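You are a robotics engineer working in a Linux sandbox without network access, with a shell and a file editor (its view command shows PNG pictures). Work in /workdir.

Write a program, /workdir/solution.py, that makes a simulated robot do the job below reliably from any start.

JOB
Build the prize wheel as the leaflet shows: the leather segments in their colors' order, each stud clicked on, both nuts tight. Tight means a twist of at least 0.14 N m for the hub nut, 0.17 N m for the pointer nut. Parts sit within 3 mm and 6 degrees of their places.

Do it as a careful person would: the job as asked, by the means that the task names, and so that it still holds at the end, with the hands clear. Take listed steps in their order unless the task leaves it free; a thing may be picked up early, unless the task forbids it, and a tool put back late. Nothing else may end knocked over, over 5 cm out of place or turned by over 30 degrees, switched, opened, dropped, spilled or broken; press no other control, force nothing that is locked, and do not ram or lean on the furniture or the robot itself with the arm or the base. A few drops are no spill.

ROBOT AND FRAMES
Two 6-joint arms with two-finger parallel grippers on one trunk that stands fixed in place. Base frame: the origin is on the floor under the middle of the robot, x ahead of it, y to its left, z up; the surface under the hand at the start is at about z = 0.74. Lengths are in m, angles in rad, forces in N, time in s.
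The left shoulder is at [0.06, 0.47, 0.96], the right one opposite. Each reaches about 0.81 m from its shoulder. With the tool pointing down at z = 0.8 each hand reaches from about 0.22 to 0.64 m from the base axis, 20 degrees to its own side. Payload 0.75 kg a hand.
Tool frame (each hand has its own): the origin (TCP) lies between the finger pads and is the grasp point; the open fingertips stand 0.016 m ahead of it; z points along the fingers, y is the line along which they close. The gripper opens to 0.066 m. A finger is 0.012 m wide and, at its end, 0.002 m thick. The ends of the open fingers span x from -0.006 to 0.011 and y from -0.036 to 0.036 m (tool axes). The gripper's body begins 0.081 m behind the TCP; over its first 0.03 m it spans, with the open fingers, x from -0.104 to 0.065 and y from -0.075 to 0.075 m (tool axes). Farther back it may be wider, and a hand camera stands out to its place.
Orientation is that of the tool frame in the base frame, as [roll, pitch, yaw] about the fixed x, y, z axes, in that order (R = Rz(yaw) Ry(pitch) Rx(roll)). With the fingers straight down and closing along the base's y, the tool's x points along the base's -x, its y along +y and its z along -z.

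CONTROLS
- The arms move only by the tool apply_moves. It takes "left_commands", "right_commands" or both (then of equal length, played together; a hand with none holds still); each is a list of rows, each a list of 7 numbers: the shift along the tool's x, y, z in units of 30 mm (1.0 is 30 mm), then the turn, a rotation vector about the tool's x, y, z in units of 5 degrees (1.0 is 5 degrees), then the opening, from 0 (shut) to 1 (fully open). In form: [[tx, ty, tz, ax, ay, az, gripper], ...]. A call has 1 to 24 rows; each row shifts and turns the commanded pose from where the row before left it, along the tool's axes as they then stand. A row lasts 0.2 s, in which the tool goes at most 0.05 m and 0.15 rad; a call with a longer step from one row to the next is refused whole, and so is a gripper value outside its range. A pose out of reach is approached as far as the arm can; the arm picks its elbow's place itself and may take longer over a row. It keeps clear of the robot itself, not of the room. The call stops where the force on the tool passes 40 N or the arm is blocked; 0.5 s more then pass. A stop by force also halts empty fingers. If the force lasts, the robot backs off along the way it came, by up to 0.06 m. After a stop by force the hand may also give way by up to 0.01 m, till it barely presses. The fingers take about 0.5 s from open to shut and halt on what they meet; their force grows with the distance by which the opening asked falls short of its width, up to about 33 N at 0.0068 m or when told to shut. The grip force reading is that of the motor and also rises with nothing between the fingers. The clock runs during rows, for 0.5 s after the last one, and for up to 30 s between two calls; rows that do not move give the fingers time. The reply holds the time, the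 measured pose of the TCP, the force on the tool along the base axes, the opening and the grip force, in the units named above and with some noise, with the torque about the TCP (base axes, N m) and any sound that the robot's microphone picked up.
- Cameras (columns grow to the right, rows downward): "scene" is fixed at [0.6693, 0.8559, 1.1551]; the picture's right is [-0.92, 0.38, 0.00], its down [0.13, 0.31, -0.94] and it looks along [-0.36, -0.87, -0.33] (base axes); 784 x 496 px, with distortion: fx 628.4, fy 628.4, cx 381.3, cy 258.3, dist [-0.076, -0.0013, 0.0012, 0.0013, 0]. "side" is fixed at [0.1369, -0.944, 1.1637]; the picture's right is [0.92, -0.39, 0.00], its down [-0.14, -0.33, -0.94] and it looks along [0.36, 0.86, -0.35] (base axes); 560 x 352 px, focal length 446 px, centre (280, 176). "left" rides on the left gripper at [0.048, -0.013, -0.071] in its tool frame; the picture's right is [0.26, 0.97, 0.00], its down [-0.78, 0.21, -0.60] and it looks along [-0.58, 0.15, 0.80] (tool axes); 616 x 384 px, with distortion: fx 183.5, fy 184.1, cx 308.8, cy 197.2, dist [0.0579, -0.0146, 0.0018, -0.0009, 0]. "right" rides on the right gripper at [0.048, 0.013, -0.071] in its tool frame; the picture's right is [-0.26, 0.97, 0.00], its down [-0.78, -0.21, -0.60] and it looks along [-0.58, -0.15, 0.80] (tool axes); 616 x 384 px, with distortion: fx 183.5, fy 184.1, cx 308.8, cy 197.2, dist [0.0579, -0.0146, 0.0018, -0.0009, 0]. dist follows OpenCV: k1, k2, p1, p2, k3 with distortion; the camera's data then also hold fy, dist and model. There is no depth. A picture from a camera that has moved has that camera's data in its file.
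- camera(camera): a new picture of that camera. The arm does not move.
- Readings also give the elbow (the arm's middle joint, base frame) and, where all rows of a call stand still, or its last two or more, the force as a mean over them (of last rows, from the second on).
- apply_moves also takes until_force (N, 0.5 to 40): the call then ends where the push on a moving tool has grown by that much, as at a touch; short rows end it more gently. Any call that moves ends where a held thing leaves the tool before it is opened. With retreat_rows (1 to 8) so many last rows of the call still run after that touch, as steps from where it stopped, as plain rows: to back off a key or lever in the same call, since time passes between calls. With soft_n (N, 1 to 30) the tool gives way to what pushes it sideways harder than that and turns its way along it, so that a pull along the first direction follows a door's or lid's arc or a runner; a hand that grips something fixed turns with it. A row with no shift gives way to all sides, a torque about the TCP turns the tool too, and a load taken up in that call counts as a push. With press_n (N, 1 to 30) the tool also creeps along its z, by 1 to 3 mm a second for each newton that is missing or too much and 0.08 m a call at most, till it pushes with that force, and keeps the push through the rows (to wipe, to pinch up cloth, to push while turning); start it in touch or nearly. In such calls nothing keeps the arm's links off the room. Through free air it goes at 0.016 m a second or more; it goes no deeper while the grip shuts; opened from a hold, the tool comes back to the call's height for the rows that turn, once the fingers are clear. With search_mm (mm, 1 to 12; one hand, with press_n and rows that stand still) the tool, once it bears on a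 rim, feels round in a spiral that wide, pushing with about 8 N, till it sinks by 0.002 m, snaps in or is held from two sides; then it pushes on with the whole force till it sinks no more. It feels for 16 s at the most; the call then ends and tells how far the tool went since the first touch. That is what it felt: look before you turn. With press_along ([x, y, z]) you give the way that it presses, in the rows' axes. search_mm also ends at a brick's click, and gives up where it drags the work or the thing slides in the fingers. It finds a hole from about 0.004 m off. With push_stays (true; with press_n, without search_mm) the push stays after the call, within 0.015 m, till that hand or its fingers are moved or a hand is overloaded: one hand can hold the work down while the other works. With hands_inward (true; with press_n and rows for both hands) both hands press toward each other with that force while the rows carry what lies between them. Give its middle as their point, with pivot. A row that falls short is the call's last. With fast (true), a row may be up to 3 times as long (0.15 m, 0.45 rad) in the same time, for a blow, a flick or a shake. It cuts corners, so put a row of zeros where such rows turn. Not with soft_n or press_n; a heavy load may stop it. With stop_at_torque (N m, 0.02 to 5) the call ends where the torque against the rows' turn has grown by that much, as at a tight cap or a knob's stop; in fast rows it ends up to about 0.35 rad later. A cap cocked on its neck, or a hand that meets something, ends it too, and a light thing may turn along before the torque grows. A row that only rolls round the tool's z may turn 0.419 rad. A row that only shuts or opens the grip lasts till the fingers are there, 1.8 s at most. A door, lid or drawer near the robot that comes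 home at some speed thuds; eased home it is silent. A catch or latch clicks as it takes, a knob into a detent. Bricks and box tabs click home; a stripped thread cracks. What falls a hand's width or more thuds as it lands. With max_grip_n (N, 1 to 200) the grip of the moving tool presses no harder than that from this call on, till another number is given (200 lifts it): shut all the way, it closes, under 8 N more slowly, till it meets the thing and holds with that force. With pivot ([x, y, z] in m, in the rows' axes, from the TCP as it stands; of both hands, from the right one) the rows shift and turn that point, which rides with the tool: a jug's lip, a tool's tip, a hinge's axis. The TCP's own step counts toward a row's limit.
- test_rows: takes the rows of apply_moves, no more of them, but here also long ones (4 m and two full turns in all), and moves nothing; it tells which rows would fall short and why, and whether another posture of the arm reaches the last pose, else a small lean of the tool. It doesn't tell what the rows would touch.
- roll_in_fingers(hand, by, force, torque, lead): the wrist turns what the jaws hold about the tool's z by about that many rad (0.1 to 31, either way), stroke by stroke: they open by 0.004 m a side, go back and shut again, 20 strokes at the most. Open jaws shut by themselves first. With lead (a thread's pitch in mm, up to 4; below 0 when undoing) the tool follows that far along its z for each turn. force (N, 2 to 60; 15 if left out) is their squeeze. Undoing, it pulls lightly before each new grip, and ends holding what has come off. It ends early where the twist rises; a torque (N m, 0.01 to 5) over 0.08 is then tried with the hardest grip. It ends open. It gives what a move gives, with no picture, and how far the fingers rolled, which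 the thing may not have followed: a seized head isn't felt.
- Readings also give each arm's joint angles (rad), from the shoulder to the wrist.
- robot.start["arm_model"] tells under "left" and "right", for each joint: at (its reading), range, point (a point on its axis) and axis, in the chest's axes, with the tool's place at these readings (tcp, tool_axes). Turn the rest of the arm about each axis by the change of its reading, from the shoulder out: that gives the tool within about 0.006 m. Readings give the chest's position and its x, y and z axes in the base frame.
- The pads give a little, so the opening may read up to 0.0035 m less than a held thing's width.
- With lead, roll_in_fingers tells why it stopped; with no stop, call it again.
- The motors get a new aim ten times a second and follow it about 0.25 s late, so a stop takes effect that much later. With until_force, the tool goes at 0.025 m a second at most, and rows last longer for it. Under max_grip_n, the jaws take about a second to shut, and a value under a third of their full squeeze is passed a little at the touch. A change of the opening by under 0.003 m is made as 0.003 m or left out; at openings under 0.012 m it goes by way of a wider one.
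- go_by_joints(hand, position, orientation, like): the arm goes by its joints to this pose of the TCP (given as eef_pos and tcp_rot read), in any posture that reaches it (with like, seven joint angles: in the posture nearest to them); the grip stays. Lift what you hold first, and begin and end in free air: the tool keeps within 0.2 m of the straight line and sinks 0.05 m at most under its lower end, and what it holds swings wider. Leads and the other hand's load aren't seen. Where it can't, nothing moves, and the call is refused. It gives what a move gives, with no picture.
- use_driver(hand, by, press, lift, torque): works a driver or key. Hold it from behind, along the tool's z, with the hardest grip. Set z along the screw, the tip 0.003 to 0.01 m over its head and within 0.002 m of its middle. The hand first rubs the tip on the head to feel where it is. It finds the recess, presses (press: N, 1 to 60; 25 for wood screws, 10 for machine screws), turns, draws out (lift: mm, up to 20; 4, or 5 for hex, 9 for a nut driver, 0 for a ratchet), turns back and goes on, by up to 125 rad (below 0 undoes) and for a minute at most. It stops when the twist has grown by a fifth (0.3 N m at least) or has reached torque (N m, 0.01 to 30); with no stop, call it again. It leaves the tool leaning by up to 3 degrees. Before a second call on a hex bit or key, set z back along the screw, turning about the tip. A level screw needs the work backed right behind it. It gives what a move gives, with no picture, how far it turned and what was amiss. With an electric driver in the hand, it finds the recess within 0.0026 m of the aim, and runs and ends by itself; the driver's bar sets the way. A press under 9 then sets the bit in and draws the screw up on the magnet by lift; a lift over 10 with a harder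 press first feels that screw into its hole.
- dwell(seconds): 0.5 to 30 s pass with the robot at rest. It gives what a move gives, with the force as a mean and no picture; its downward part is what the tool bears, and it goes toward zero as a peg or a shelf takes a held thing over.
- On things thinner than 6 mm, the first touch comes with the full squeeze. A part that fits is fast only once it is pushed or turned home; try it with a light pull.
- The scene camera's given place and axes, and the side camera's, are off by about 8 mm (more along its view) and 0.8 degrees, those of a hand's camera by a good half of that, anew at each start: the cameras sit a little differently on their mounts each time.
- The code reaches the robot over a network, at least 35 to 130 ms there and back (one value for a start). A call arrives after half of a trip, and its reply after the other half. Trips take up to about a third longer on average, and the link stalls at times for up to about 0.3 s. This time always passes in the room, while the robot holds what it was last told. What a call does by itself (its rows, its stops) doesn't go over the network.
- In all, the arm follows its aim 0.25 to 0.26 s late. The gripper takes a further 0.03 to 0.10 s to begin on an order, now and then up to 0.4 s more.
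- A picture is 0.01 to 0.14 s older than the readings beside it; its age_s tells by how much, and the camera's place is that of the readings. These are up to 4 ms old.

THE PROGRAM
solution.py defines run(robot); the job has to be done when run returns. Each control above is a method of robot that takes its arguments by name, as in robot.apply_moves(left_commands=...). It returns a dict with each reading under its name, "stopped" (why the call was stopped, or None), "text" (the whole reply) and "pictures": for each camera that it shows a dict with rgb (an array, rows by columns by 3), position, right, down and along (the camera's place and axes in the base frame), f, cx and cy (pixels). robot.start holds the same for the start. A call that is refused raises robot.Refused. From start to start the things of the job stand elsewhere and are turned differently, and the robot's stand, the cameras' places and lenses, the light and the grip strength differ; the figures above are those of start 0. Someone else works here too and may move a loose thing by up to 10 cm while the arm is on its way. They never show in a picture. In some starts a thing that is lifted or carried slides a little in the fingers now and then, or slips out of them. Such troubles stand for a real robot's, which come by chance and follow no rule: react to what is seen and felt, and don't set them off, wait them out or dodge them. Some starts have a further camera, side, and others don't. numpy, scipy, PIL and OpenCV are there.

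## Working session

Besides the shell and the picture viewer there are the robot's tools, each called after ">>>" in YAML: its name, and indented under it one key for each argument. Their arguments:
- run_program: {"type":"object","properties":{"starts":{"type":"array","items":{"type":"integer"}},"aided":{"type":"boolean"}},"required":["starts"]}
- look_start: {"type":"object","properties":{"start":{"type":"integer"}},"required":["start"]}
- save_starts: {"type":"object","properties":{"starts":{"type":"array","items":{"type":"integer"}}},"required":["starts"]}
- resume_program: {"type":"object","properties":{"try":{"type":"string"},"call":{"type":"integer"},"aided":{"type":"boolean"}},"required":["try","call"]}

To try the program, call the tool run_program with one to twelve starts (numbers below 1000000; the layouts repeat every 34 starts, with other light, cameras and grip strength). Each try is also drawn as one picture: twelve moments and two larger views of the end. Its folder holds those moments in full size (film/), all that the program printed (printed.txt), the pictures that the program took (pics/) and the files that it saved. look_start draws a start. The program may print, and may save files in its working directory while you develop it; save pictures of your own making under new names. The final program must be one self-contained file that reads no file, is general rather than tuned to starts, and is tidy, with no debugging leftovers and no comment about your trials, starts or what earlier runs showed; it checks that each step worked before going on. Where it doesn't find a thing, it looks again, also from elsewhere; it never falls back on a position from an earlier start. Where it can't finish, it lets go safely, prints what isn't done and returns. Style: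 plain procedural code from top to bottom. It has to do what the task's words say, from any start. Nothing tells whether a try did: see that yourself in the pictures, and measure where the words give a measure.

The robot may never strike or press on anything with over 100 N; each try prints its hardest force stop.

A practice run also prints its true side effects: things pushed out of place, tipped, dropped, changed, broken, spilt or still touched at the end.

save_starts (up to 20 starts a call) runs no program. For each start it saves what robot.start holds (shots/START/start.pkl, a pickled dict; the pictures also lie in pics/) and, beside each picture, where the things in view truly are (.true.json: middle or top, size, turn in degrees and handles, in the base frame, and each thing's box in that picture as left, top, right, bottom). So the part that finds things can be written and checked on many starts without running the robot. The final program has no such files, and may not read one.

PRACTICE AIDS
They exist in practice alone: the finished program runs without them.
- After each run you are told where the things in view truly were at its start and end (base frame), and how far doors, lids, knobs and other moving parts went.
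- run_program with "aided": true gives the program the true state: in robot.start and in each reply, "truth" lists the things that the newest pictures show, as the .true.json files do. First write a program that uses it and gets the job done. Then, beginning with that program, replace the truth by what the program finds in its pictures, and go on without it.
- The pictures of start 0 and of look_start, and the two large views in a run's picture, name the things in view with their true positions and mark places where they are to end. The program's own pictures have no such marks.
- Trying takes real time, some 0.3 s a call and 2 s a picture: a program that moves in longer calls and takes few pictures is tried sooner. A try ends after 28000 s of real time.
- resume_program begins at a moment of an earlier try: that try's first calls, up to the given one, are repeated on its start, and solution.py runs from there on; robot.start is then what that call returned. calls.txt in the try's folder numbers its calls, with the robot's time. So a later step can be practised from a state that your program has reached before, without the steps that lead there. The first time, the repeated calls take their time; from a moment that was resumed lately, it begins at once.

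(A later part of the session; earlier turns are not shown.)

View /workdir/v/a.png

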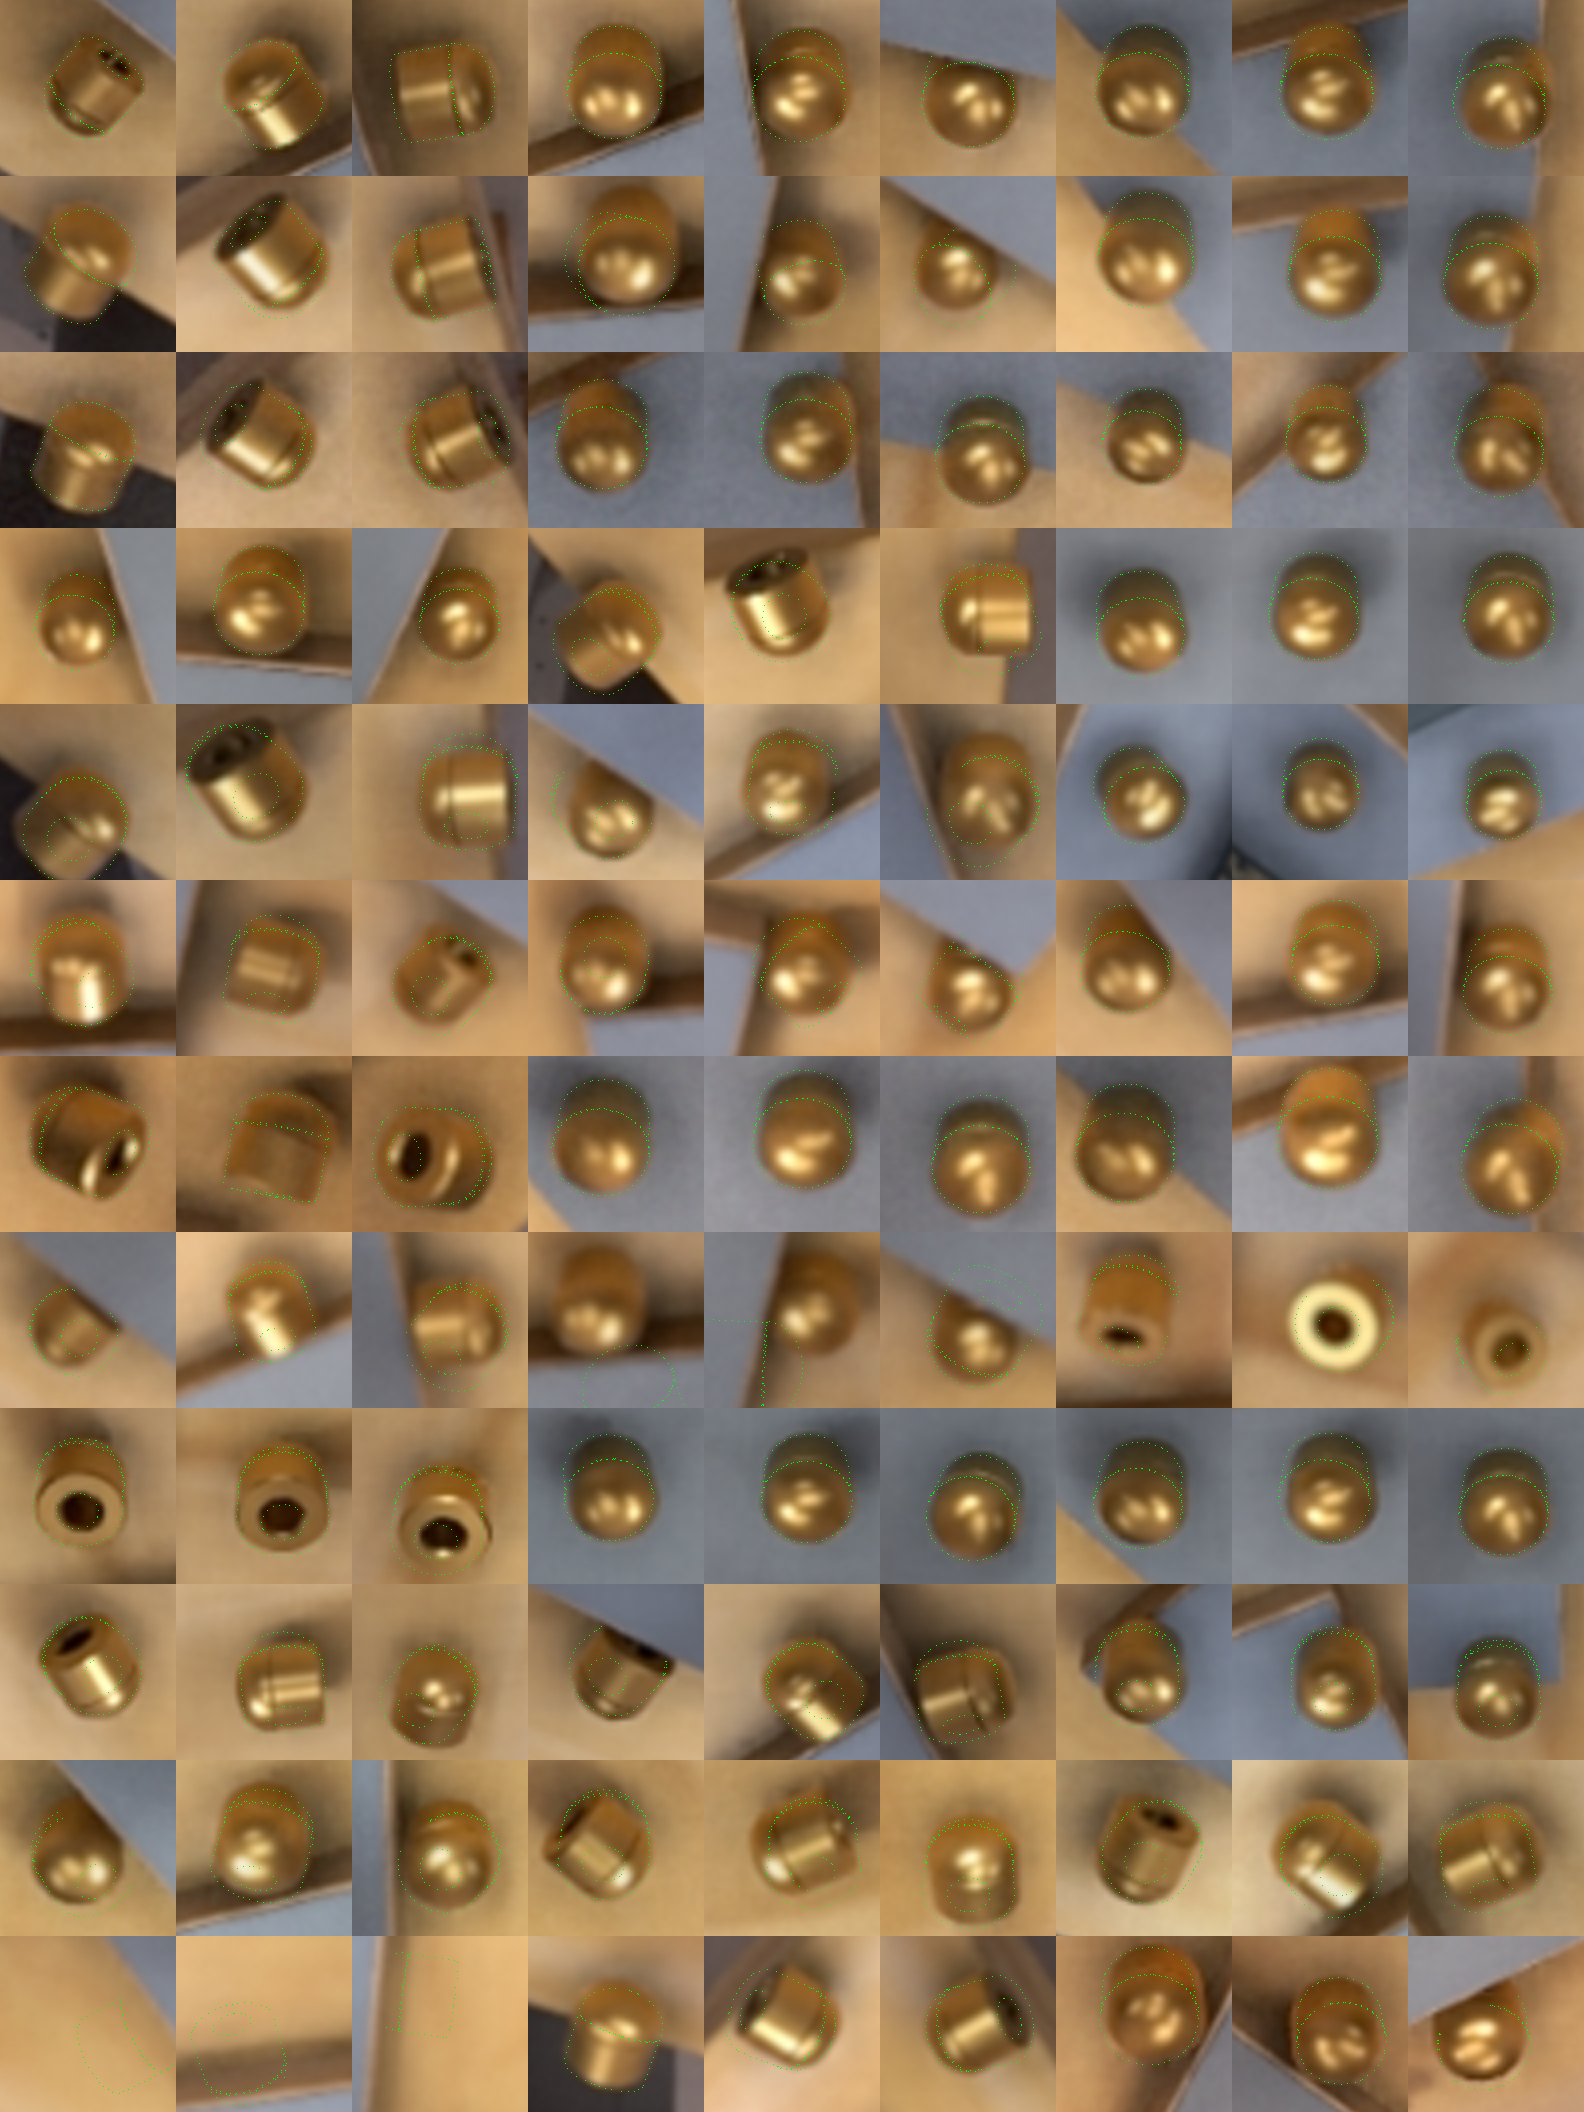

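```bash
cd /workdir && ls && wc -l src/*.py hooks.py dev.py exp.py && cat build.sh && cat src/a_geometry.py src/b_arms.py
```

```text
an1.py
ba.py
ba1.pkl
ba_35.pkl
ba_45.pkl
ba_51.pkl
ba_52.pkl
ba_54.pkl
ba_55.pkl
ba_57.pkl
ba_64.pkl
build.sh
camutil.py
colours.pkl
colours.py
colours2.py
colours3.py
dev.py
exp.py
exp1.py
exp_stud.py
fing.py
fingviews.pkl
fit2.py
fitfinger.py
fitfinger2.py
geo.py
hooks.py
lib0.py
mos.py
pics
reg.py
reg2.py
runs
shots
showtruth.py
solution.py
src
src_v1
start0
t1.py
t10.py
t11.py
t12.py
t13.py
t14.py
t15.py
t16.py
t17.py
t18.py
t19.py
t2.py
t3.py
t4.py
t5.py
t6.py
t7.py
t8.py
t9.py
v
  205 src/a_geometry.py
  154 src/b_arms.py
  171 src/c_edges.py
  179 src/d_search.py
   91 src/e_survey.py
  217 src/f_motion.py
  271 src/g_plan.py
  241 src/h_handling.py
  236 src/i_job.py
   66 hooks.py
   40 dev.py
   23 exp.py
 1894 total
#!/bin/sh
cd /workdir; cat src/*.py hooks.py ${1:-exp.py} > solution.py; python3 -c "import ast;ast.parse(open('solution.py').read())"
"""Builds the prize wheel with two arms, guided by the two hand cameras.

A Kalman filter holds the places of all parts together with the errors of both arms. Every picture
refines it by fitting the parts' edges. Lengths are in metres, except that shapes are written in mm.
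"""
import itertools

import cv2
import numpy as np
from scipy.spatial import ConvexHull
from scipy.spatial.transform import Rotation

MM = 0.001
DEG = np.pi / 180
X, Y, Z = np.eye(3)


class Record:
    """Named values."""

    def __init__(self, **values):
        self.__dict__.update(values)


class Trouble(Exception):
    """A step did not work out."""


# ---------------------------------------------------------------- poses (4 x 4 matrices)

def pose(position=(0, 0, 0), rotation=np.eye(3)):
    result = np.eye(4)
    result[:3, :3], result[:3, 3] = rotation, position
    return result


def spin(vector):
    return cv2.Rodrigues(np.asarray(vector, float))[0]


def spin_vector(rotation):
    return Rotation.from_matrix(rotation).as_rotvec()


def inverse(frame):
    return pose(-frame[:3, 3] @ frame[:3, :3], frame[:3, :3].T)


def carry(frame, points):
    return np.asarray(points) @ frame[:3, :3].T + frame[:3, 3]


def nudge(frame, step):
    """The frame shifted and turned by six numbers in its own axes."""
    return frame @ pose(step[:3], spin(step[3:]))


def gap(start, end):
    """The six numbers that nudge one frame onto another."""
    between = inverse(start) @ end
    return np.r_[between[:3, 3], spin_vector(between[:3, :3])]


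def adjoint(frame):
    """Maps a small nudge of a frame to the same motion in the axes the frame is given in."""
    result = np.kron(np.eye(2), frame[:3, :3])
    result[:3, 3:] = np.cross(frame[:3, 3], frame[:3, :3].T).T
    return result


def raised(frame, height):
    return pose(height * Z) @ frame


def turned(frame, angle):
    return frame @ pose(rotation=spin(angle * Z))


def backed(frame, distance):
    return frame @ pose(-distance * Z)


def heading(vector):
    return np.arctan2(vector[1], vector[0])


def wrap(angle, period=2 * np.pi):
    return (angle + period / 2) % period - period / 2


def lean(frame):
    """The angle between a frame's z and the vertical."""
    return np.arccos(np.clip(frame[2, 2], -1, 1))


def norm(vector):
    return np.linalg.norm(vector, axis=-1)


# ---------------------------------------------------------------- shapes (mm)

def circle(radius, corners=24, x=0.0):
    angles = np.arange(corners) * 2 * np.pi / corners
    return np.c_[x + radius * np.cos(angles), radius * np.sin(angles)]


def mirrored(half):
    return np.array(list(half) + [(x, -y) for x, y in reversed(half)], float)


def square(half, x=0.0):
    return mirrored([(x + half, half), (x - half, half)])


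def rounded(outline, radius):
    points = []
    for before, corner, after in zip(np.roll(outline, 1, 0), outline, np.roll(outline, -1, 0)):
        first = heading(corner - before)
        bend = wrap(heading(after - corner) - first)
        centre = corner + spin(first * Z)[:2, :2] @ [-radius * np.tan(bend / 2), radius]
        points += [centre + radius * np.array([np.sin(a), -np.cos(a)]) for a in first + np.linspace(0, bend, 6)]
    return np.array(points)


def level(outline, height):
    return np.c_[outline, np.full(len(outline), height)]


def prism(outline, bottom, top):
    return np.vstack([level(outline, bottom), level(outline, top)])


def lathed(profile, corners=24):
    return np.vstack([level(circle(radius, corners), height) for radius, height in profile])


def solid(pieces, holes=(), width=0.0, symmetry=0):
    """A shape made of convex pieces, with the rims of its holes as further edges.

    width is the width at which it is gripped, symmetry the number of like turns (0 if round).
    """
    hulls, ends, normals, sharp = [], [], [], []
    for points in pieces:
        points = np.asarray(points, float) * MM
        hull = ConvexHull(points)
        middle = (points.min(0) + points.max(0)) / 2
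        hulls.append(Record(points=points[hull.vertices], planes=np.unique(hull.equations.round(7), axis=0),
                            middle=middle, radius=norm(points - middle).max()))
        for face, neighbours in enumerate(hull.neighbors):
            for corner, other in enumerate(neighbours):
                pair = hull.equations[[face, other], :3]
                if other > face and pair[0] @ pair[1] < 0.99999:
                    ends.append(points[np.delete(hull.simplices[face], corner)])
                    normals.append(pair)
                    sharp.append(pair[0] @ pair[1] < 0.6)
    for rim in holes:
        for edge in zip(rim * MM, np.roll(rim, 1, 0) * MM):
            ends.append(edge)
            normals.append([Z if rim[0, 2] > 0 else -Z] * 2)
            sharp.append(True)
    points = np.vstack([hull.points for hull in hulls])
    middle = (points.min(0) + points.max(0)) / 2
    return Record(hulls=hulls, ends=np.array(ends), normals=np.array(normals), sharp=np.array(sharp), points=points,
                  middle=middle, radius=norm(points - middle).max(), height=points[:, 2].max(),
                  width=width * MM, symmetry=symmetry)


def bored(outline, height, hole, width, symmetry):
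    return solid([prism(outline, 0, height)], [level(hole, height), level(hole, 0)], width, symmetry)


TABLE, MAT = 0.740, 0.752
MAT_SIZE = np.array([0.33, 0.84])
PIN_CIRCLE, POINTER_PIN = 66.3 * MM, 125.4 * MM
SEGMENT_ARC = [(91 * np.cos(a) - 66.3, 91 * np.sin(a)) for a in np.linspace(2, 28.1, 7) * DEG]
SHAPES = {
    'mat': solid([prism(mirrored([(165, 420), (-165, 420)]), 0, 12)], symmetry=2),
    'plinth': solid([prism(rounded(mirrored([(150, 25), (59.6, 95), (-95, 95)]), 19.7), 0, 19.4),
                     prism(circle(4.8, 12), 19.4, 79.2), prism(circle(2.6, 8), 79.2, 85.5),
                     prism(square(3.65, 125.4), 19.4, 87.3), prism(circle(2.6, 8, 125.4), 87.3, 96)], [], 9.6, 1),
    'bush': bored(circle(19, 36), 16, circle(5.2), 38, 0),
    'disc': solid([prism(circle(93, 72), 0, 7.5), prism(circle(12.7), 7.5, 34)]
                  + [prism(circle(2.85, 10, 66.3), 7.5, 30) @ spin(k * 60 * DEG * Z) for k in range(6)]
                  + [prism(mirrored([(89.2, 1), (42.6, 1)]), 7.5, 11.8) @ spin((k * 60 + 30) * DEG * Z)
                     for k in range(6)], [level(circle(5.3), 34)], 26, 6),
    'segment': bored(mirrored(SEGMENT_ARC + [(-31.3, 16.8)]), 14, circle(3.1, 16), 56, 1),
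    'stud': solid([lathed([(7.5, 0), (7.5, 10), (6.9, 12.3), (5.3, 14.2), (2.9, 15.5), (0.5, 16)], 20)],
                  [level(circle(3.1, 12), 0)], 15),
    'cover': solid([lathed([(26, 0), (26, 16.3), (7, 17.3)], 36)], [level(circle(6), 17.3), level(circle(6), 0)], 52),
    'hub nut': solid([lathed([(8, 0), (8, 7)], 16), lathed([(15, 7), (15, 18), (11, 22), (4, 24)])], width=30),
    'post': bored(square(11), 60, square(4), 22, 4),
    'arrow': bored(mirrored([(58.7, 0.3), (29.7, 12), (-11.3, 11.55)]), 10, square(4), 23.5, 1),
    'pointer nut': solid([lathed([(7, 0), (7, 7)], 16), lathed([(12, 7), (12, 17)])], [level(circle(3), 17)], 24),
}


# One finger in the tool's axes, with y counted outward from its pad.
BLADE = np.array([(-1.2, 0.1, 16), (8.9, 0.1, 16), (-1.2, 2.1, 16), (8.9, 2.1, 16),
                  (-27.1, 7.2, -57), (12, 7.2, -57), (-27.1, 11.8, -57), (25, 28.7, -57)])
KNUCKLE = np.array([(x + 17.5, y, z - 49.7) for x, z in circle(10.5, 10) for y in (7, 27)])
FINGER_ROOT = np.array([(x, y, z) for x, z in ((-28, -57), (24, -57), (-32, -81), (36, -81)) for y in (7, 28)])
CUBE = np.array(list(itertools.product((-1, 1), repeat=3)))
FINGER = solid([(piece[:, None] + 0.9 * CUBE).reshape(-1, 3) for piece in (BLADE, KNUCKLE, FINGER_ROOT)])
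BODY = np.array([(x, y, z) for x in (-104, 65) for y in (-75, 75) for z in (-81, -130)])
GRIPPER_CORNERS = np.vstack([BODY, [(x, y, 16) for x in (-2, 9) for y in (-36, 36)]]) * MM


# ---------------------------------------------------------------- the arms' kinematics

SIDES = {'left': -1, 'right': 1}
LINKS = np.array([np.hypot(0.0595, 0.3), 0.3, 0.1997])
KINK = np.arctan2(0.0595, 0.3)
JOINT_RANGE = np.array([[-1.5, -1.7, 0.75, -1.4, 0.25, -2.85], [1.9, 1.15, 2.9, 1.4, 2.05, 2.85]])


def chain(side, joints, links=LINKS):
    """The tool's pose from the shoulder, and the motions that its joints and link lengths cause."""
    frame, motions, stretches = np.eye(4), [], []
    for axis, angle, link in ((side * Z, joints[0], None), (Y, joints[1] + KINK, 0), (Y, joints[2] - KINK, 1),
                              (side * Z, joints[3], None), (Y, joints[4], None), (side * Z, joints[5], 2)):
        motions.append(adjoint(frame)[:, 3:] @ axis)
        frame = frame @ pose(rotation=spin(axis * angle))
        if link is not None:
            stretches.append(np.r_[frame[:3, 2], 0, 0, 0])
            frame = frame @ pose(links[link] * Z)
    return frame, np.array(motions + stretches).T


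def joints_for(side, tool, links=LINKS):
    """The joint angles that put the tool at a pose from the shoulder, with the elbow up."""
    wrist = tool[:3, 3] - links[2] * tool[:3, 2]
    bend = np.arccos(np.clip((wrist @ wrist - links[:2] @ links[:2]) / (2 * links[0] * links[1]), -1, 1))
    upper = np.arctan2(norm(wrist[:2]), wrist[2]) - heading(links[:2] @ [[1, 0], [np.cos(bend), np.sin(bend)]])
    rest = (spin(heading(wrist) * Z) @ spin((upper + bend) * Y)).T @ tool[:3, :3]
    return np.array([side * heading(wrist), upper - KINK, bend + KINK, side * heading(rest[:2, 2]),
                     np.arccos(np.clip(rest[2, 2], -1, 1)), side * np.arctan2(rest[2, 1], -rest[2, 0])])


def tool_axes(yaw, tilt=0.0, toward=None):
    """The tool pointing down with its camera looking along yaw, its tip then swung toward a heading."""
    toward = yaw if toward is None else toward
    return spin(tilt * np.array([np.sin(toward), -np.cos(toward), 0])) @ spin(yaw * Z) @ np.diag([-1.0, 1, -1])


# ---------------------------------------------------------------- the estimate of arms and things

WOBBLE = np.r_[[0.4 * MM] * 3, [0.0025] * 3]
world = Record()


def tool_reading(reply, name):
    return pose(reply[name + '_eef_pos'], Rotation.from_euler('xyz', reply[name + '_tcp_rot']).as_matrix())


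def camera_reading(picture):
    axes = Rotation.from_matrix(np.c_[picture['right'], picture['down'], picture['along']])
    return pose(picture['position'], axes.as_matrix())


def begin_estimate(start):
    world.nodes, world.things, world.hands = [], {}, {}
    world.covariance = np.zeros((0, 0))
    for name, side in SIDES.items():
        shoulder = pose([0.06, -0.47 * side, 0.96])
        base = add_node(None, shoulder, np.r_[4 * MM, 3 * MM, 3 * MM, 0.005, 0.005, 0.003])
        hand = add_node(base, np.eye(4), np.r_[[0.012] * 3, [0.04] * 3, [3 * MM] * 3])
        hand.name, hand.side, hand.shoulder, hand.errors, hand.held = name, side, shoulder, np.zeros(9), None
        hand.wobble = add_node(hand, np.eye(4), WOBBLE)
        hand.mount = inverse(tool_reading(start, name)) @ camera_reading(start['pictures'][name])
        hand.camera = add_node(hand.wobble, hand.mount, np.r_[[4 * MM] * 3, [0.008] * 3])
        hand.opening, hand.mat_tone = start[name + '_grip_width'], np.array([4.95, -0.04, -0.08])
        set_joints(hand, joints_for(side, inverse(shoulder) @ tool_reading(start, name)))
        world.hands[name] = hand


def add_node(parent, local, doubt):
    """A frame that rides on its parent, with its own errors in the filter."""
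    size = len(world.covariance)
    node = Record(parent=parent, local=local, slot=slice(size, size + len(doubt)), errors=None)
    world.covariance = np.pad(world.covariance, (0, len(doubt)))
    world.nodes.append(node)
    forget(node, doubt)
    return node


def forget(node, doubt):
    world.covariance[node.slot] = world.covariance[:, node.slot] = 0
    loosen(node, doubt)


def loosen(node, doubt, frame=None):
    """Allows for a node having moved by so much, in its own axes or in those of a frame."""
    axes = np.eye(len(doubt)) if frame is None else adjoint(inverse(place(node)) @ frame)
    world.covariance[node.slot, node.slot] += axes @ np.diag(np.square(doubt)) @ axes.T


def place(node):
    return np.eye(4) if node is None else place(node.parent) @ node.local


def sway(node):
    """How the filter's errors move a node, in base axes."""
    if node is None:
        return np.zeros((6, len(world.covariance)))
    result = sway(node.parent)
    if node.errors is None:
        result[:, node.slot] = adjoint(place(node))
    else:
        result[:, node.slot] = adjoint(place(node.parent)) @ node.motions
    return result


def relative_sway(node, other):
    """How the filter's errors nudge a node as seen from another."""
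    return adjoint(inverse(place(node))) @ (sway(node) - sway(other))


def pose_arm(hand):
    hand.local, hand.motions = chain(hand.side, hand.joints + hand.errors[:6], LINKS + hand.errors[6:])


def set_joints(hand, joints):
    hand.joints = joints
    hand.wobble.local = np.eye(4)
    forget(hand.wobble, WOBBLE)
    pose_arm(hand)


def correct(rows, misses):
    """The filter's update from measurements that are scaled to a noise of one."""
    spread = world.covariance @ rows.T
    gain = np.linalg.solve(rows @ spread + np.eye(len(rows)), spread.T).T
    world.covariance -= gain @ spread.T
    world.covariance = (world.covariance + world.covariance.T) / 2
    change = gain @ misses
    for node in world.nodes:
        if node.errors is None:
            node.local = nudge(node.local, change[node.slot])
        else:
            node.errors += change[node.slot]
            pose_arm(node)


def hang(node, parent):
    """From now on the node rides on another parent."""
    change = np.eye(len(world.covariance))
    change[node.slot] = relative_sway(node, parent)
    world.covariance = change @ world.covariance @ change.T
    node.local, node.parent = inverse(place(parent)) @ place(node), parent


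def put_thing(name, kind, frame, covariance):
    """Enters a thing into the estimate, or starts anew with it."""
    thing = world.things.setdefault(name, world.things.get(name) or add_node(None, frame, np.zeros(6)))
    thing.name, thing.kind, thing.shape, thing.parent, thing.local = name, kind, SHAPES[kind], None, frame
    thing.score, thing.seen, thing.sure, thing.mounted = 0.0, None, True, False
    forget(thing, np.zeros(6))
    world.covariance[thing.slot, thing.slot] = covariance
    return thing
```

```bash
cd /workdir && cat src/c_edges.py src/d_search.py
```

```text
# ---------------------------------------------------------------- fitting shapes to pictures

def make_view(hand, picture):
    """A picture without its distortion, with the arm's state when it was taken."""
    lens = np.array([[picture['f'], 0, picture['cx']], [0, picture.get('fy', picture['f']), picture['cy']], [0, 0, 1]])
    maps = cv2.initUndistortRectifyMap(lens, np.asarray(picture.get('dist', np.zeros(5)), float), None, lens,
                                       picture['rgb'].shape[1::-1], cv2.CV_32FC1)
    rgb = cv2.remap(picture['rgb'].astype(np.float32), *maps, cv2.INTER_CUBIC, borderMode=cv2.BORDER_REPLICATE)
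    inside = cv2.remap(np.ones(rgb.shape[:2], np.uint8), *maps, cv2.INTER_NEAREST)
    tool = inverse(hand.shoulder) @ camera_reading(picture) @ inverse(hand.mount)
    return Record(hand=hand, joints=joints_for(hand.side, tool), opening=hand.opening, lens=lens,
                  rgb=cv2.GaussianBlur(rgb, (0, 0), 0.5), inside=cv2.erode(inside, np.ones((5, 5)), borderValue=0) > 0,
                  colours=None)


def enter(view):
    """Puts the arm of the estimate where it was for a view."""
    set_joints(view.hand, view.joints)
    view.hand.opening = view.opening


def project(view, points):
    """The pixels of points that are given in the camera's axes."""
    return (points / np.maximum(points[..., 2:], 1e-3)) @ view.lens[:2].T


def finger_frames(tool, opening):
    return [tool @ pose(side * opening / 2 * Y, np.diag([1, side, 1])) for side in (1, -1)]


def blockers(view, skip=()):
    """The fingers and all known things, as shapes and frames in the camera's axes."""
    to_camera = inverse(place(view.hand.camera))
    found = [(FINGER, frame) for frame in finger_frames(inverse(view.hand.camera.local), view.opening)]
    return found + [(thing.shape, to_camera @ place(thing)) for thing in world.things.values() if thing not in skip]


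def near_rays(eye, rays, ball):
    along = np.clip(rays @ (ball.middle - eye) / np.square(rays).sum(1), 0, 1)
    return norm(eye + along[:, None] * rays - ball.middle) < ball.radius + 3 * MM


def hidden(points, bodies, margin):
    """Which points the bodies, grown by a margin, hide from the camera."""
    result = np.zeros(len(points), bool)
    for shape, frame in bodies:
        eye, rays = -frame[:3, 3] @ frame[:3, :3], points @ frame[:3, :3]
        if not near_rays(eye, rays, shape).any():
            continue
        for hull in shape.hulls:
            near = near_rays(eye, rays, hull)
            slope = rays[near] @ hull.planes[:, :3].T + 1e-12
            reach = (margin - hull.planes[:, 3] - hull.planes[:, :3] @ eye) / slope
            result[near] |= np.where(slope < 0, reach, 0).max(1) < np.where(slope > 0, reach, 1).min(1).clip(max=0.995)
    return result


def visible_edges(view, shape, frame, others):
    """Points along the edges of a shape that the view shows, and the edges' directions."""
    eye = -frame[:3, 3] @ frame[:3, :3]
    facing = np.einsum('ej,ekj->ek', eye - shape.ends[:, 0], shape.normals) > 0
    ends = shape.ends[(facing[:, 0] != facing[:, 1]) | (facing[:, 0] & shape.sharp)]
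    span = ends[:, 1] - ends[:, 0]
    lengths = norm(np.cross(span, ends[:, 0] - eye)) / norm(ends - eye).prod(1) * view.lens[0, 0]
    totals = np.cumsum(lengths)
    stations = np.arange(0.5, totals[-1], max(1.5, totals[-1] / 600))
    edge = np.searchsorted(totals, stations)
    points = ends[edge, 1] - span[edge] * ((totals[edge] - stations) / lengths[edge])[:, None]
    seen = carry(frame, points)
    column, row = np.clip(project(view, seen).round(), 0, np.array(view.inside.shape[::-1]) - 1).astype(int).T
    keep = view.inside[row, column] & (seen[:, 2] > 0.02)
    own = ~hidden(seen, [(shape, frame)], -0.15 * MM)
    keep &= own
    keep[keep] = ~hidden(seen[keep], others, 0.0)
    return points[keep], span[edge][keep], keep.sum() / max(own.sum(), 1)


def find_edges(view, pixels, across, reach):
    """How far along `across` the picture has an edge near each pixel, and how strong it is."""
    steps = np.arange(-reach - 1, reach + 1.01, 0.5)
    line = pixels[:, None] + steps[:, None] * across[:, None]
    along = (across @ [[0, 1], [-1, 0]])[:, None]
    profile = sum(cv2.remap(view.rgb, (line + shift * along).astype(np.float32), None, cv2.INTER_CUBIC,
                            borderMode=cv2.BORDER_REPLICATE) for shift in (-0.8, 0, 0.8)) / 3
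    slope = norm(profile[:, 2:] - profile[:, :-2])
    before, here, after = slope[:, :-2], slope[:, 1:-1], slope[:, 2:]
    merit = ((here >= before) & (here > after)) * np.minimum(here, 40) * np.exp(-1.5 * (steps[2:-2] / reach) ** 2)
    best = np.arange(len(pixels)), merit.argmax(1)
    bend = np.minimum(before[best] - 2 * here[best] + after[best], -1e-6)
    offset = np.clip(0.25 * (before[best] - after[best]) / bend, -0.5, 0.5)
    return steps[2:-2][best[1]] + offset, here[best] * (merit[best] > 0)


def edge_rows(view, frame, points, spans):
    """The pixels of edge points, the directions across the edges, and how far nudges move them that way."""
    seen = carry(frame, points)
    pixels = project(view, seen)
    tangents = project(view, carry(frame, points + 1e-3 * spans)) - pixels
    across = tangents @ [[0, 1], [-1, 0]] / (norm(tangents)[:, None] + 1e-12)
    pull = (across @ view.lens[:2] - (across * pixels).sum(1)[:, None] * Z) / seen[:, 2:] @ frame[:3, :3]
    return pixels, across, np.c_[pull, np.cross(points, pull)]


def fit_shape(view, shape, frame, expected, doubt, others, reaches):
    """Moves a shape, given in the camera's axes, onto the picture's edges; doubt is expected's covariance."""
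    stiffness = np.linalg.inv(doubt + 1e-12 * np.eye(6))
    for reach in reaches:
        points, spans, shown = visible_edges(view, shape, frame, others)
        if len(points) < 10:
            return None
        pixels, across, rows = edge_rows(view, frame, points, spans)
        offsets, strengths = find_edges(view, pixels, across, reach)
        step = np.zeros(6)
        for _ in range(4):
            weights = np.minimum(strengths / 20, 1) ** 2 / (1 + ((offsets - rows @ step) / (0.35 * reach)) ** 2)
            weights *= 1 / (0.3 * reach) ** 2 / (3 + len(points) / 40)
            step = np.linalg.solve(rows.T @ (rows * weights[:, None]) + stiffness,
                                   rows.T @ (weights * offsets) + stiffness @ gap(frame, expected))
        frame, offsets = nudge(frame, step), offsets - rows @ step
    packed = np.linalg.qr(np.c_[rows, offsets] * np.sqrt(weights)[:, None], mode='r')[:6]
    score = np.mean(np.minimum(strengths / 12, 1) / (1 + (offsets / 0.8) ** 4))
    return Record(frame=frame, rows=packed[:, :6], misses=packed[:, 6], score=score, shown=shown, count=len(points))


def absorb(view, thing, sighting):
    """Lets the filter learn from a fitted shape, unless it contradicts what is known."""
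    camera = view.hand.camera
    expected = inverse(place(camera)) @ place(thing)
    period = 2 * np.pi / thing.shape.symmetry if thing.shape.symmetry else 1e-3
    turn = pose(rotation=spin(round(heading((inverse(sighting.frame) @ expected)[:, 0]) / period) * period * Z))
    rows = sighting.rows @ adjoint(turn) @ relative_sway(thing, camera)
    misses = sighting.misses - sighting.rows @ adjoint(turn) @ gap(sighting.frame @ turn, expected)
    surprise = misses @ np.linalg.solve(rows @ world.covariance @ rows.T + np.eye(6), misses)
    if surprise < 60:
        correct(rows, misses)
    return surprise < 60


def track(view, thing):
    """Fits a known thing where it is expected. Tells whether the view bears it out, or None if it can't tell."""
    riders = [other for other in world.things.values() if other.parent is thing and thing.kind == 'disc']
    shape = thing.shape
    if riders:
        shape = solid([hull.points / MM for hull in shape.hulls]
                      + [carry(rider.local, rider.shape.points) / MM for rider in riders])
    expected = inverse(place(view.hand.camera)) @ place(thing)
    rows = relative_sway(thing, view.hand.camera)
    doubt = rows @ world.covariance @ rows.T
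    others = blockers(view, [thing] + riders)
    points, spans, shown = visible_edges(view, shape, expected, others)
    if len(points) < 15 or shown < 0.3 and len(points) < 80:
        return None
    sizes, axes = np.linalg.eigh(doubt)
    root = axes * np.sqrt(sizes.clip(0))
    effects = edge_rows(view, expected, points, spans)[2] @ root
    ways = np.linalg.svd(effects, full_matrices=False)[2]
    moves = np.percentile(abs(effects @ ways.T), 90, axis=0)
    reaches = [reach for reach in (9, 6, 4) if reach < 2.5 * norm(moves)] + [3, 2, 1.5]
    starts = [nudge(expected, root @ way * side * pixels / move) for pixels in (7, 14, 21, 28) for side in (1, -1)
              for way, move in zip(ways[:3], moves) if pixels < 2.2 * move]
    best = None
    for start in [expected] + starts[:12]:
        fit = fit_shape(view, shape, start, expected, doubt, others, reaches)
        if fit and (best is None or fit.score > best.score):
            best = fit
        if best and best.score > 0.85:
            break
    thing.score = best.score if best else 0.0
    return bool(thing.score > (0.45 if riders else 0.55) and absorb(view, thing, best))


# ---------------------------------------------------------------- finding parts by their colour

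# Brightness, red over green and green over blue, as logarithms relative to the mat: mean and Cholesky factor.
COLOURS = {
    'mat': ((-0.01, 0.00, 0.00), (0.097, -0.001, 0.015, 0.001, -0.001, 0.015)),
    'wood': ((0.03, 0.29, 0.48), (0.171, -0.032, 0.035, -0.047, 0.049, 0.054)),
    'slate': ((-0.57, -0.04, 0.04), (0.362, 0.035, 0.033, 0.023, -0.001, 0.021)),
    'brown': ((-0.51, 0.39, 0.41), (0.318, -0.008, 0.070, -0.002, 0.106, 0.058)),
    'silver': ((-0.01, 0.09, 0.07), (0.482, -0.006, 0.068, 0.028, 0.027, 0.033)),
    'brass': ((-0.54, 0.29, 0.59), (0.416, -0.052, 0.126, -0.100, 0.247, 0.101)),
    'orange': ((-0.33, 0.73, 0.57), (0.383, -0.065, 0.113, -0.042, 0.174, 0.087)),
    'red': ((-0.72, 1.09, 0.12), (0.390, -0.131, 0.205, 0.019, 0.021, 0.036)),
    'green': ((-0.64, -0.38, 0.45), (0.387, 0.083, 0.103, -0.031, -0.071, 0.041)),
    'black': ((-1.10, 0.14, 0.08), (0.442, 0.003, 0.045, 0.027, 0.021, 0.036)),
    'yellow': ((-0.40, 0.36, 1.24), (0.294, -0.013, 0.028, -0.130, 0.173, 0.203)),
    'blue': ((-0.53, -0.23, -0.34), (0.341, 0.064, 0.088, 0.043, 0.066, 0.034)),
    'cream': ((0.16, 0.17, 0.28), (0.311, -0.008, 0.036, -0.001, 0.017, 0.025)),
}


def colour_map(view):
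    """The name of each pixel's colour."""
    if view.colours is None:
        tones = np.log(cv2.GaussianBlur(view.rgb, (0, 0), 0.6).clip(0) + 8) @ np.float32(
            [[1 / 3, 1, 0], [1 / 3, -1, 1], [1 / 3, 0, -1]])
        bluish = tones[(abs(tones[..., 1] + 0.035) < 0.06) & (abs(tones[..., 2] + 0.09) < 0.055) & view.inside]
        bluish = bluish[bluish[:, 0] > 4.4]
        if len(bluish) > 1500:
            view.hand.mat_tone = np.median(bluish[bluish[:, 0] > np.percentile(bluish[:, 0], 80) - 0.2], 0)
        tones -= np.float32(view.hand.mat_tone)
        glaring = view.rgb[..., 0] > 245
        tones[glaring, 0] = 0.2
        tones[glaring, 1] = np.maximum(tones[glaring, 1], 0.6 * tones[glaring, 2])
        costs = []
        for mean, spread in COLOURS.values():
            factor = np.zeros((3, 3), np.float32)
            factor[np.tril_indices(3)] = spread
            scaled = (tones - np.float32(mean)) @ np.linalg.inv(factor).T
            costs.append(np.einsum('ijk,ijk->ij', scaled, scaled) / 2 + np.log(factor.diagonal()).sum())
        view.colours = np.argmin(costs, 0).astype(np.uint8)
    return view.colours


def paint(view, shape, frame, canvas, corner=(0, 0)):
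    """Fills a shape's silhouette into a part of the picture."""
    for hull in shape.hulls:
        seen = carry(frame, hull.points)
        if seen[:, 2].max() > 0.01:
            pixels = (project(view, seen) - corner).clip(-8000, 8000)
            cv2.fillConvexPoly(canvas, cv2.convexHull((pixels * 4).astype(np.int32)), 1, cv2.LINE_8, 2)
    return canvas


def spot(view, pixels, height):
    """Where the rays of pixels meet a level plane, and how deep in the picture that is."""
    camera = place(view.hand.camera)
    rays = (pixels - view.lens[:2, 2]) / view.lens.diagonal()[:2] @ camera[:3, :2].T + camera[:3, 2]
    depth = (height - camera[2, 3]) / np.minimum(rays[..., 2], -1e-3)
    return camera[:3, 3] + depth[..., None] * rays, depth


def pixel_grid(view):
    return np.dstack(np.indices(view.inside.shape, np.float32)[::-1])


def disk(size):
    return cv2.getStructuringElement(cv2.MORPH_ELLIPSE, (size, size))


def on_mat(points, margin=0.0):
    """Whether points lie over the mat, at least a margin inside its edge."""
    return (abs(carry(inverse(place(world.things['mat'])), points)[..., :2]) < MAT_SIZE / 2 - margin).all(-1)


def floor_height(point):
    return MAT if 'mat' not in world.things or on_mat(point) else TABLE


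def in_work_area(points):
    """Leaves out the floor beyond the table and the leaflet."""
    inside = (points[..., 0] > 0.17) & (points[..., 0] < 0.82) & (abs(points[..., 1]) < 0.78)
    if 'mat' in world.things:
        offset = points - place(world.things['mat'])[:3, 3]
        inside &= (offset[..., 0] < MAT_SIZE[0] / 2 + 0.015) | (abs(offset[..., 1]) > 0.25)
    return inside


def stances(kind, tumbled):
    """The ways in which a part may rest, as rotations."""
    symmetry = SHAPES[kind].symmetry
    yaws = np.arange(0, 360 / symmetry, 15) * DEG if symmetry else [0]
    found = [spin(yaw * Z) for yaw in yaws]
    if tumbled:
        found += [spin(yaw * Z) @ spin(90 * DEG * Y) for yaw in np.arange(0, 360, 22.5) * DEG] + [spin(np.pi * X)]
    return found


def rested(shape, rotation, point):
    """The pose of a shape that lies with its middle over a point."""
    position = point - rotation @ shape.middle
    position[2] = floor_height(point) - (shape.points @ rotation[2]).min()
    return pose(position, rotation)


def resting_doubt(shape, frame):
    """The covariance of a part's pose that its resting on the mat or the table leaves."""
    outline = carry(frame, shape.points)
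    if 'mat' not in world.things:
        height, tilt = 5 * MM, 0.03
    elif on_mat(carry(frame, shape.middle), 6 * MM) or not on_mat(outline, -4 * MM).any():
        height, tilt = 0.3 * MM, 0.003
    else:
        height, tilt = 6 * MM, 0.15
    axes = adjoint(inverse(frame) @ pose(carry(frame, shape.middle)))
    return axes @ np.diag(np.square([0.03, 0.03, height, tilt, tilt, 0.4])) @ axes.T


def cover_blob(view, shape, rotation, point, blob, free, corner):
    """Slides a shape's silhouette onto a patch of colour. Gives how well they agree, and the pose."""
    to_camera = inverse(place(view.hand.camera))
    for _ in range(4):
        frame = rested(shape, rotation, point)
        full = paint(view, shape, to_camera @ frame, np.zeros_like(blob), corner)
        size = 2 * int(2 + 0.15 * np.sqrt(np.count_nonzero(full))) + 1
        near = cv2.dilate(full, np.ones((size, size))) & blob
        own, other = cv2.moments(full & free), cv2.moments(near)
        if min(own['m00'], other['m00']) < 12:
            return 0.0, frame
        centres = np.array([[m['m10'] / m['m00'], m['m01'] / m['m00']] for m in (own, other)]) + corner
        point = point + np.diff(spot(view, centres, carry(frame, shape.middle)[2])[0], axis=0)[0]
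    shared = np.count_nonzero(full & near)
    return shared / (own['m00'] + other['m00'] - shared), frame


def search(view, kind, colour, skip=(), tumbled=False, around=None):
    """The sightings of a kind of part that the view holds, apart from things that are known."""
    shape, camera = SHAPES[kind], place(view.hand.camera)
    others = blockers(view, list(skip) + [world.things.get('mat')])
    taken = (~view.inside).astype(np.uint8)
    for body in others:
        paint(view, *body, taken)
    free = 1 - cv2.dilate(taken, disk(3))
    ground, depth = spot(view, pixel_grid(view), MAT + shape.height / 2)
    blob = (colour_map(view) == list(COLOURS).index(colour)).astype(np.uint8)
    blob = cv2.morphologyEx(cv2.morphologyEx(blob, cv2.MORPH_OPEN, np.ones((2, 2))), cv2.MORPH_CLOSE, disk(5)) & free
    scale = view.lens[0, 0] / depth
    thickness = cv2.distanceTransform(blob, cv2.DIST_L2, 5) / scale
    cores = (thickness > 0.28 * np.ptp(shape.points, axis=0)[:2].min()) & in_work_area(ground)
    cores &= norm(ground - camera[:3, 3]) < 1.7 * (camera[2, 3] - MAT)
    if around is not None:
        cores &= norm(ground[..., :2] - around[0][:2]) < around[1]
    count, labels, stats, _ = cv2.connectedComponentsWithStats(cores.astype(np.uint8))
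    found = []
    for label in range(1, count):
        left, top, wide, high, _ = stats[label]
        rows, columns = np.nonzero(labels[top:top + high, left:left + wide] == label)
        deepest = thickness[top + rows, left + columns].argmax()
        row, column = top + rows[deepest], left + columns[deepest]
        if thickness[row, column] > 1.5 * shape.radius:
            continue
        span = int(3 * shape.radius * scale[row, column])
        corner = np.maximum([column - span, row - span], 0)
        window = np.s_[corner[1]:row + span, corner[0]:column + span]
        covers = [cover_blob(view, shape, rotation, ground[row, column], blob[window], free[window], corner)
                  for rotation in stances(kind, tumbled)]
        for overlap, frame in sorted(covers, key=lambda cover: -cover[0])[:4]:
            if overlap > 0.5:
                start, resting = inverse(camera) @ frame, resting_doubt(shape, frame)
                rows = adjoint(inverse(frame)) @ sway(view.hand.camera)
                reaches = [r for r in (12, 9, 6, 4) if r < 0.3 * shape.radius * scale[row, column]] + [3, 2, 2, 1.5]
                fit = fit_shape(view, shape, start, start, resting + rows @ world.covariance @ rows.T, others, reaches)
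                if fit and fit.shown > 0.4:
                    fit.view, fit.overlap, fit.rest, fit.label = view, overlap, frame, label
                    fit.point = carry(camera @ fit.frame, shape.middle)
                    fit.merit = fit.score + 0.5 * overlap + 0.2 * fit.shown
                    found.append(fit)
    return sorted(found, key=lambda fit: -fit.merit)
```

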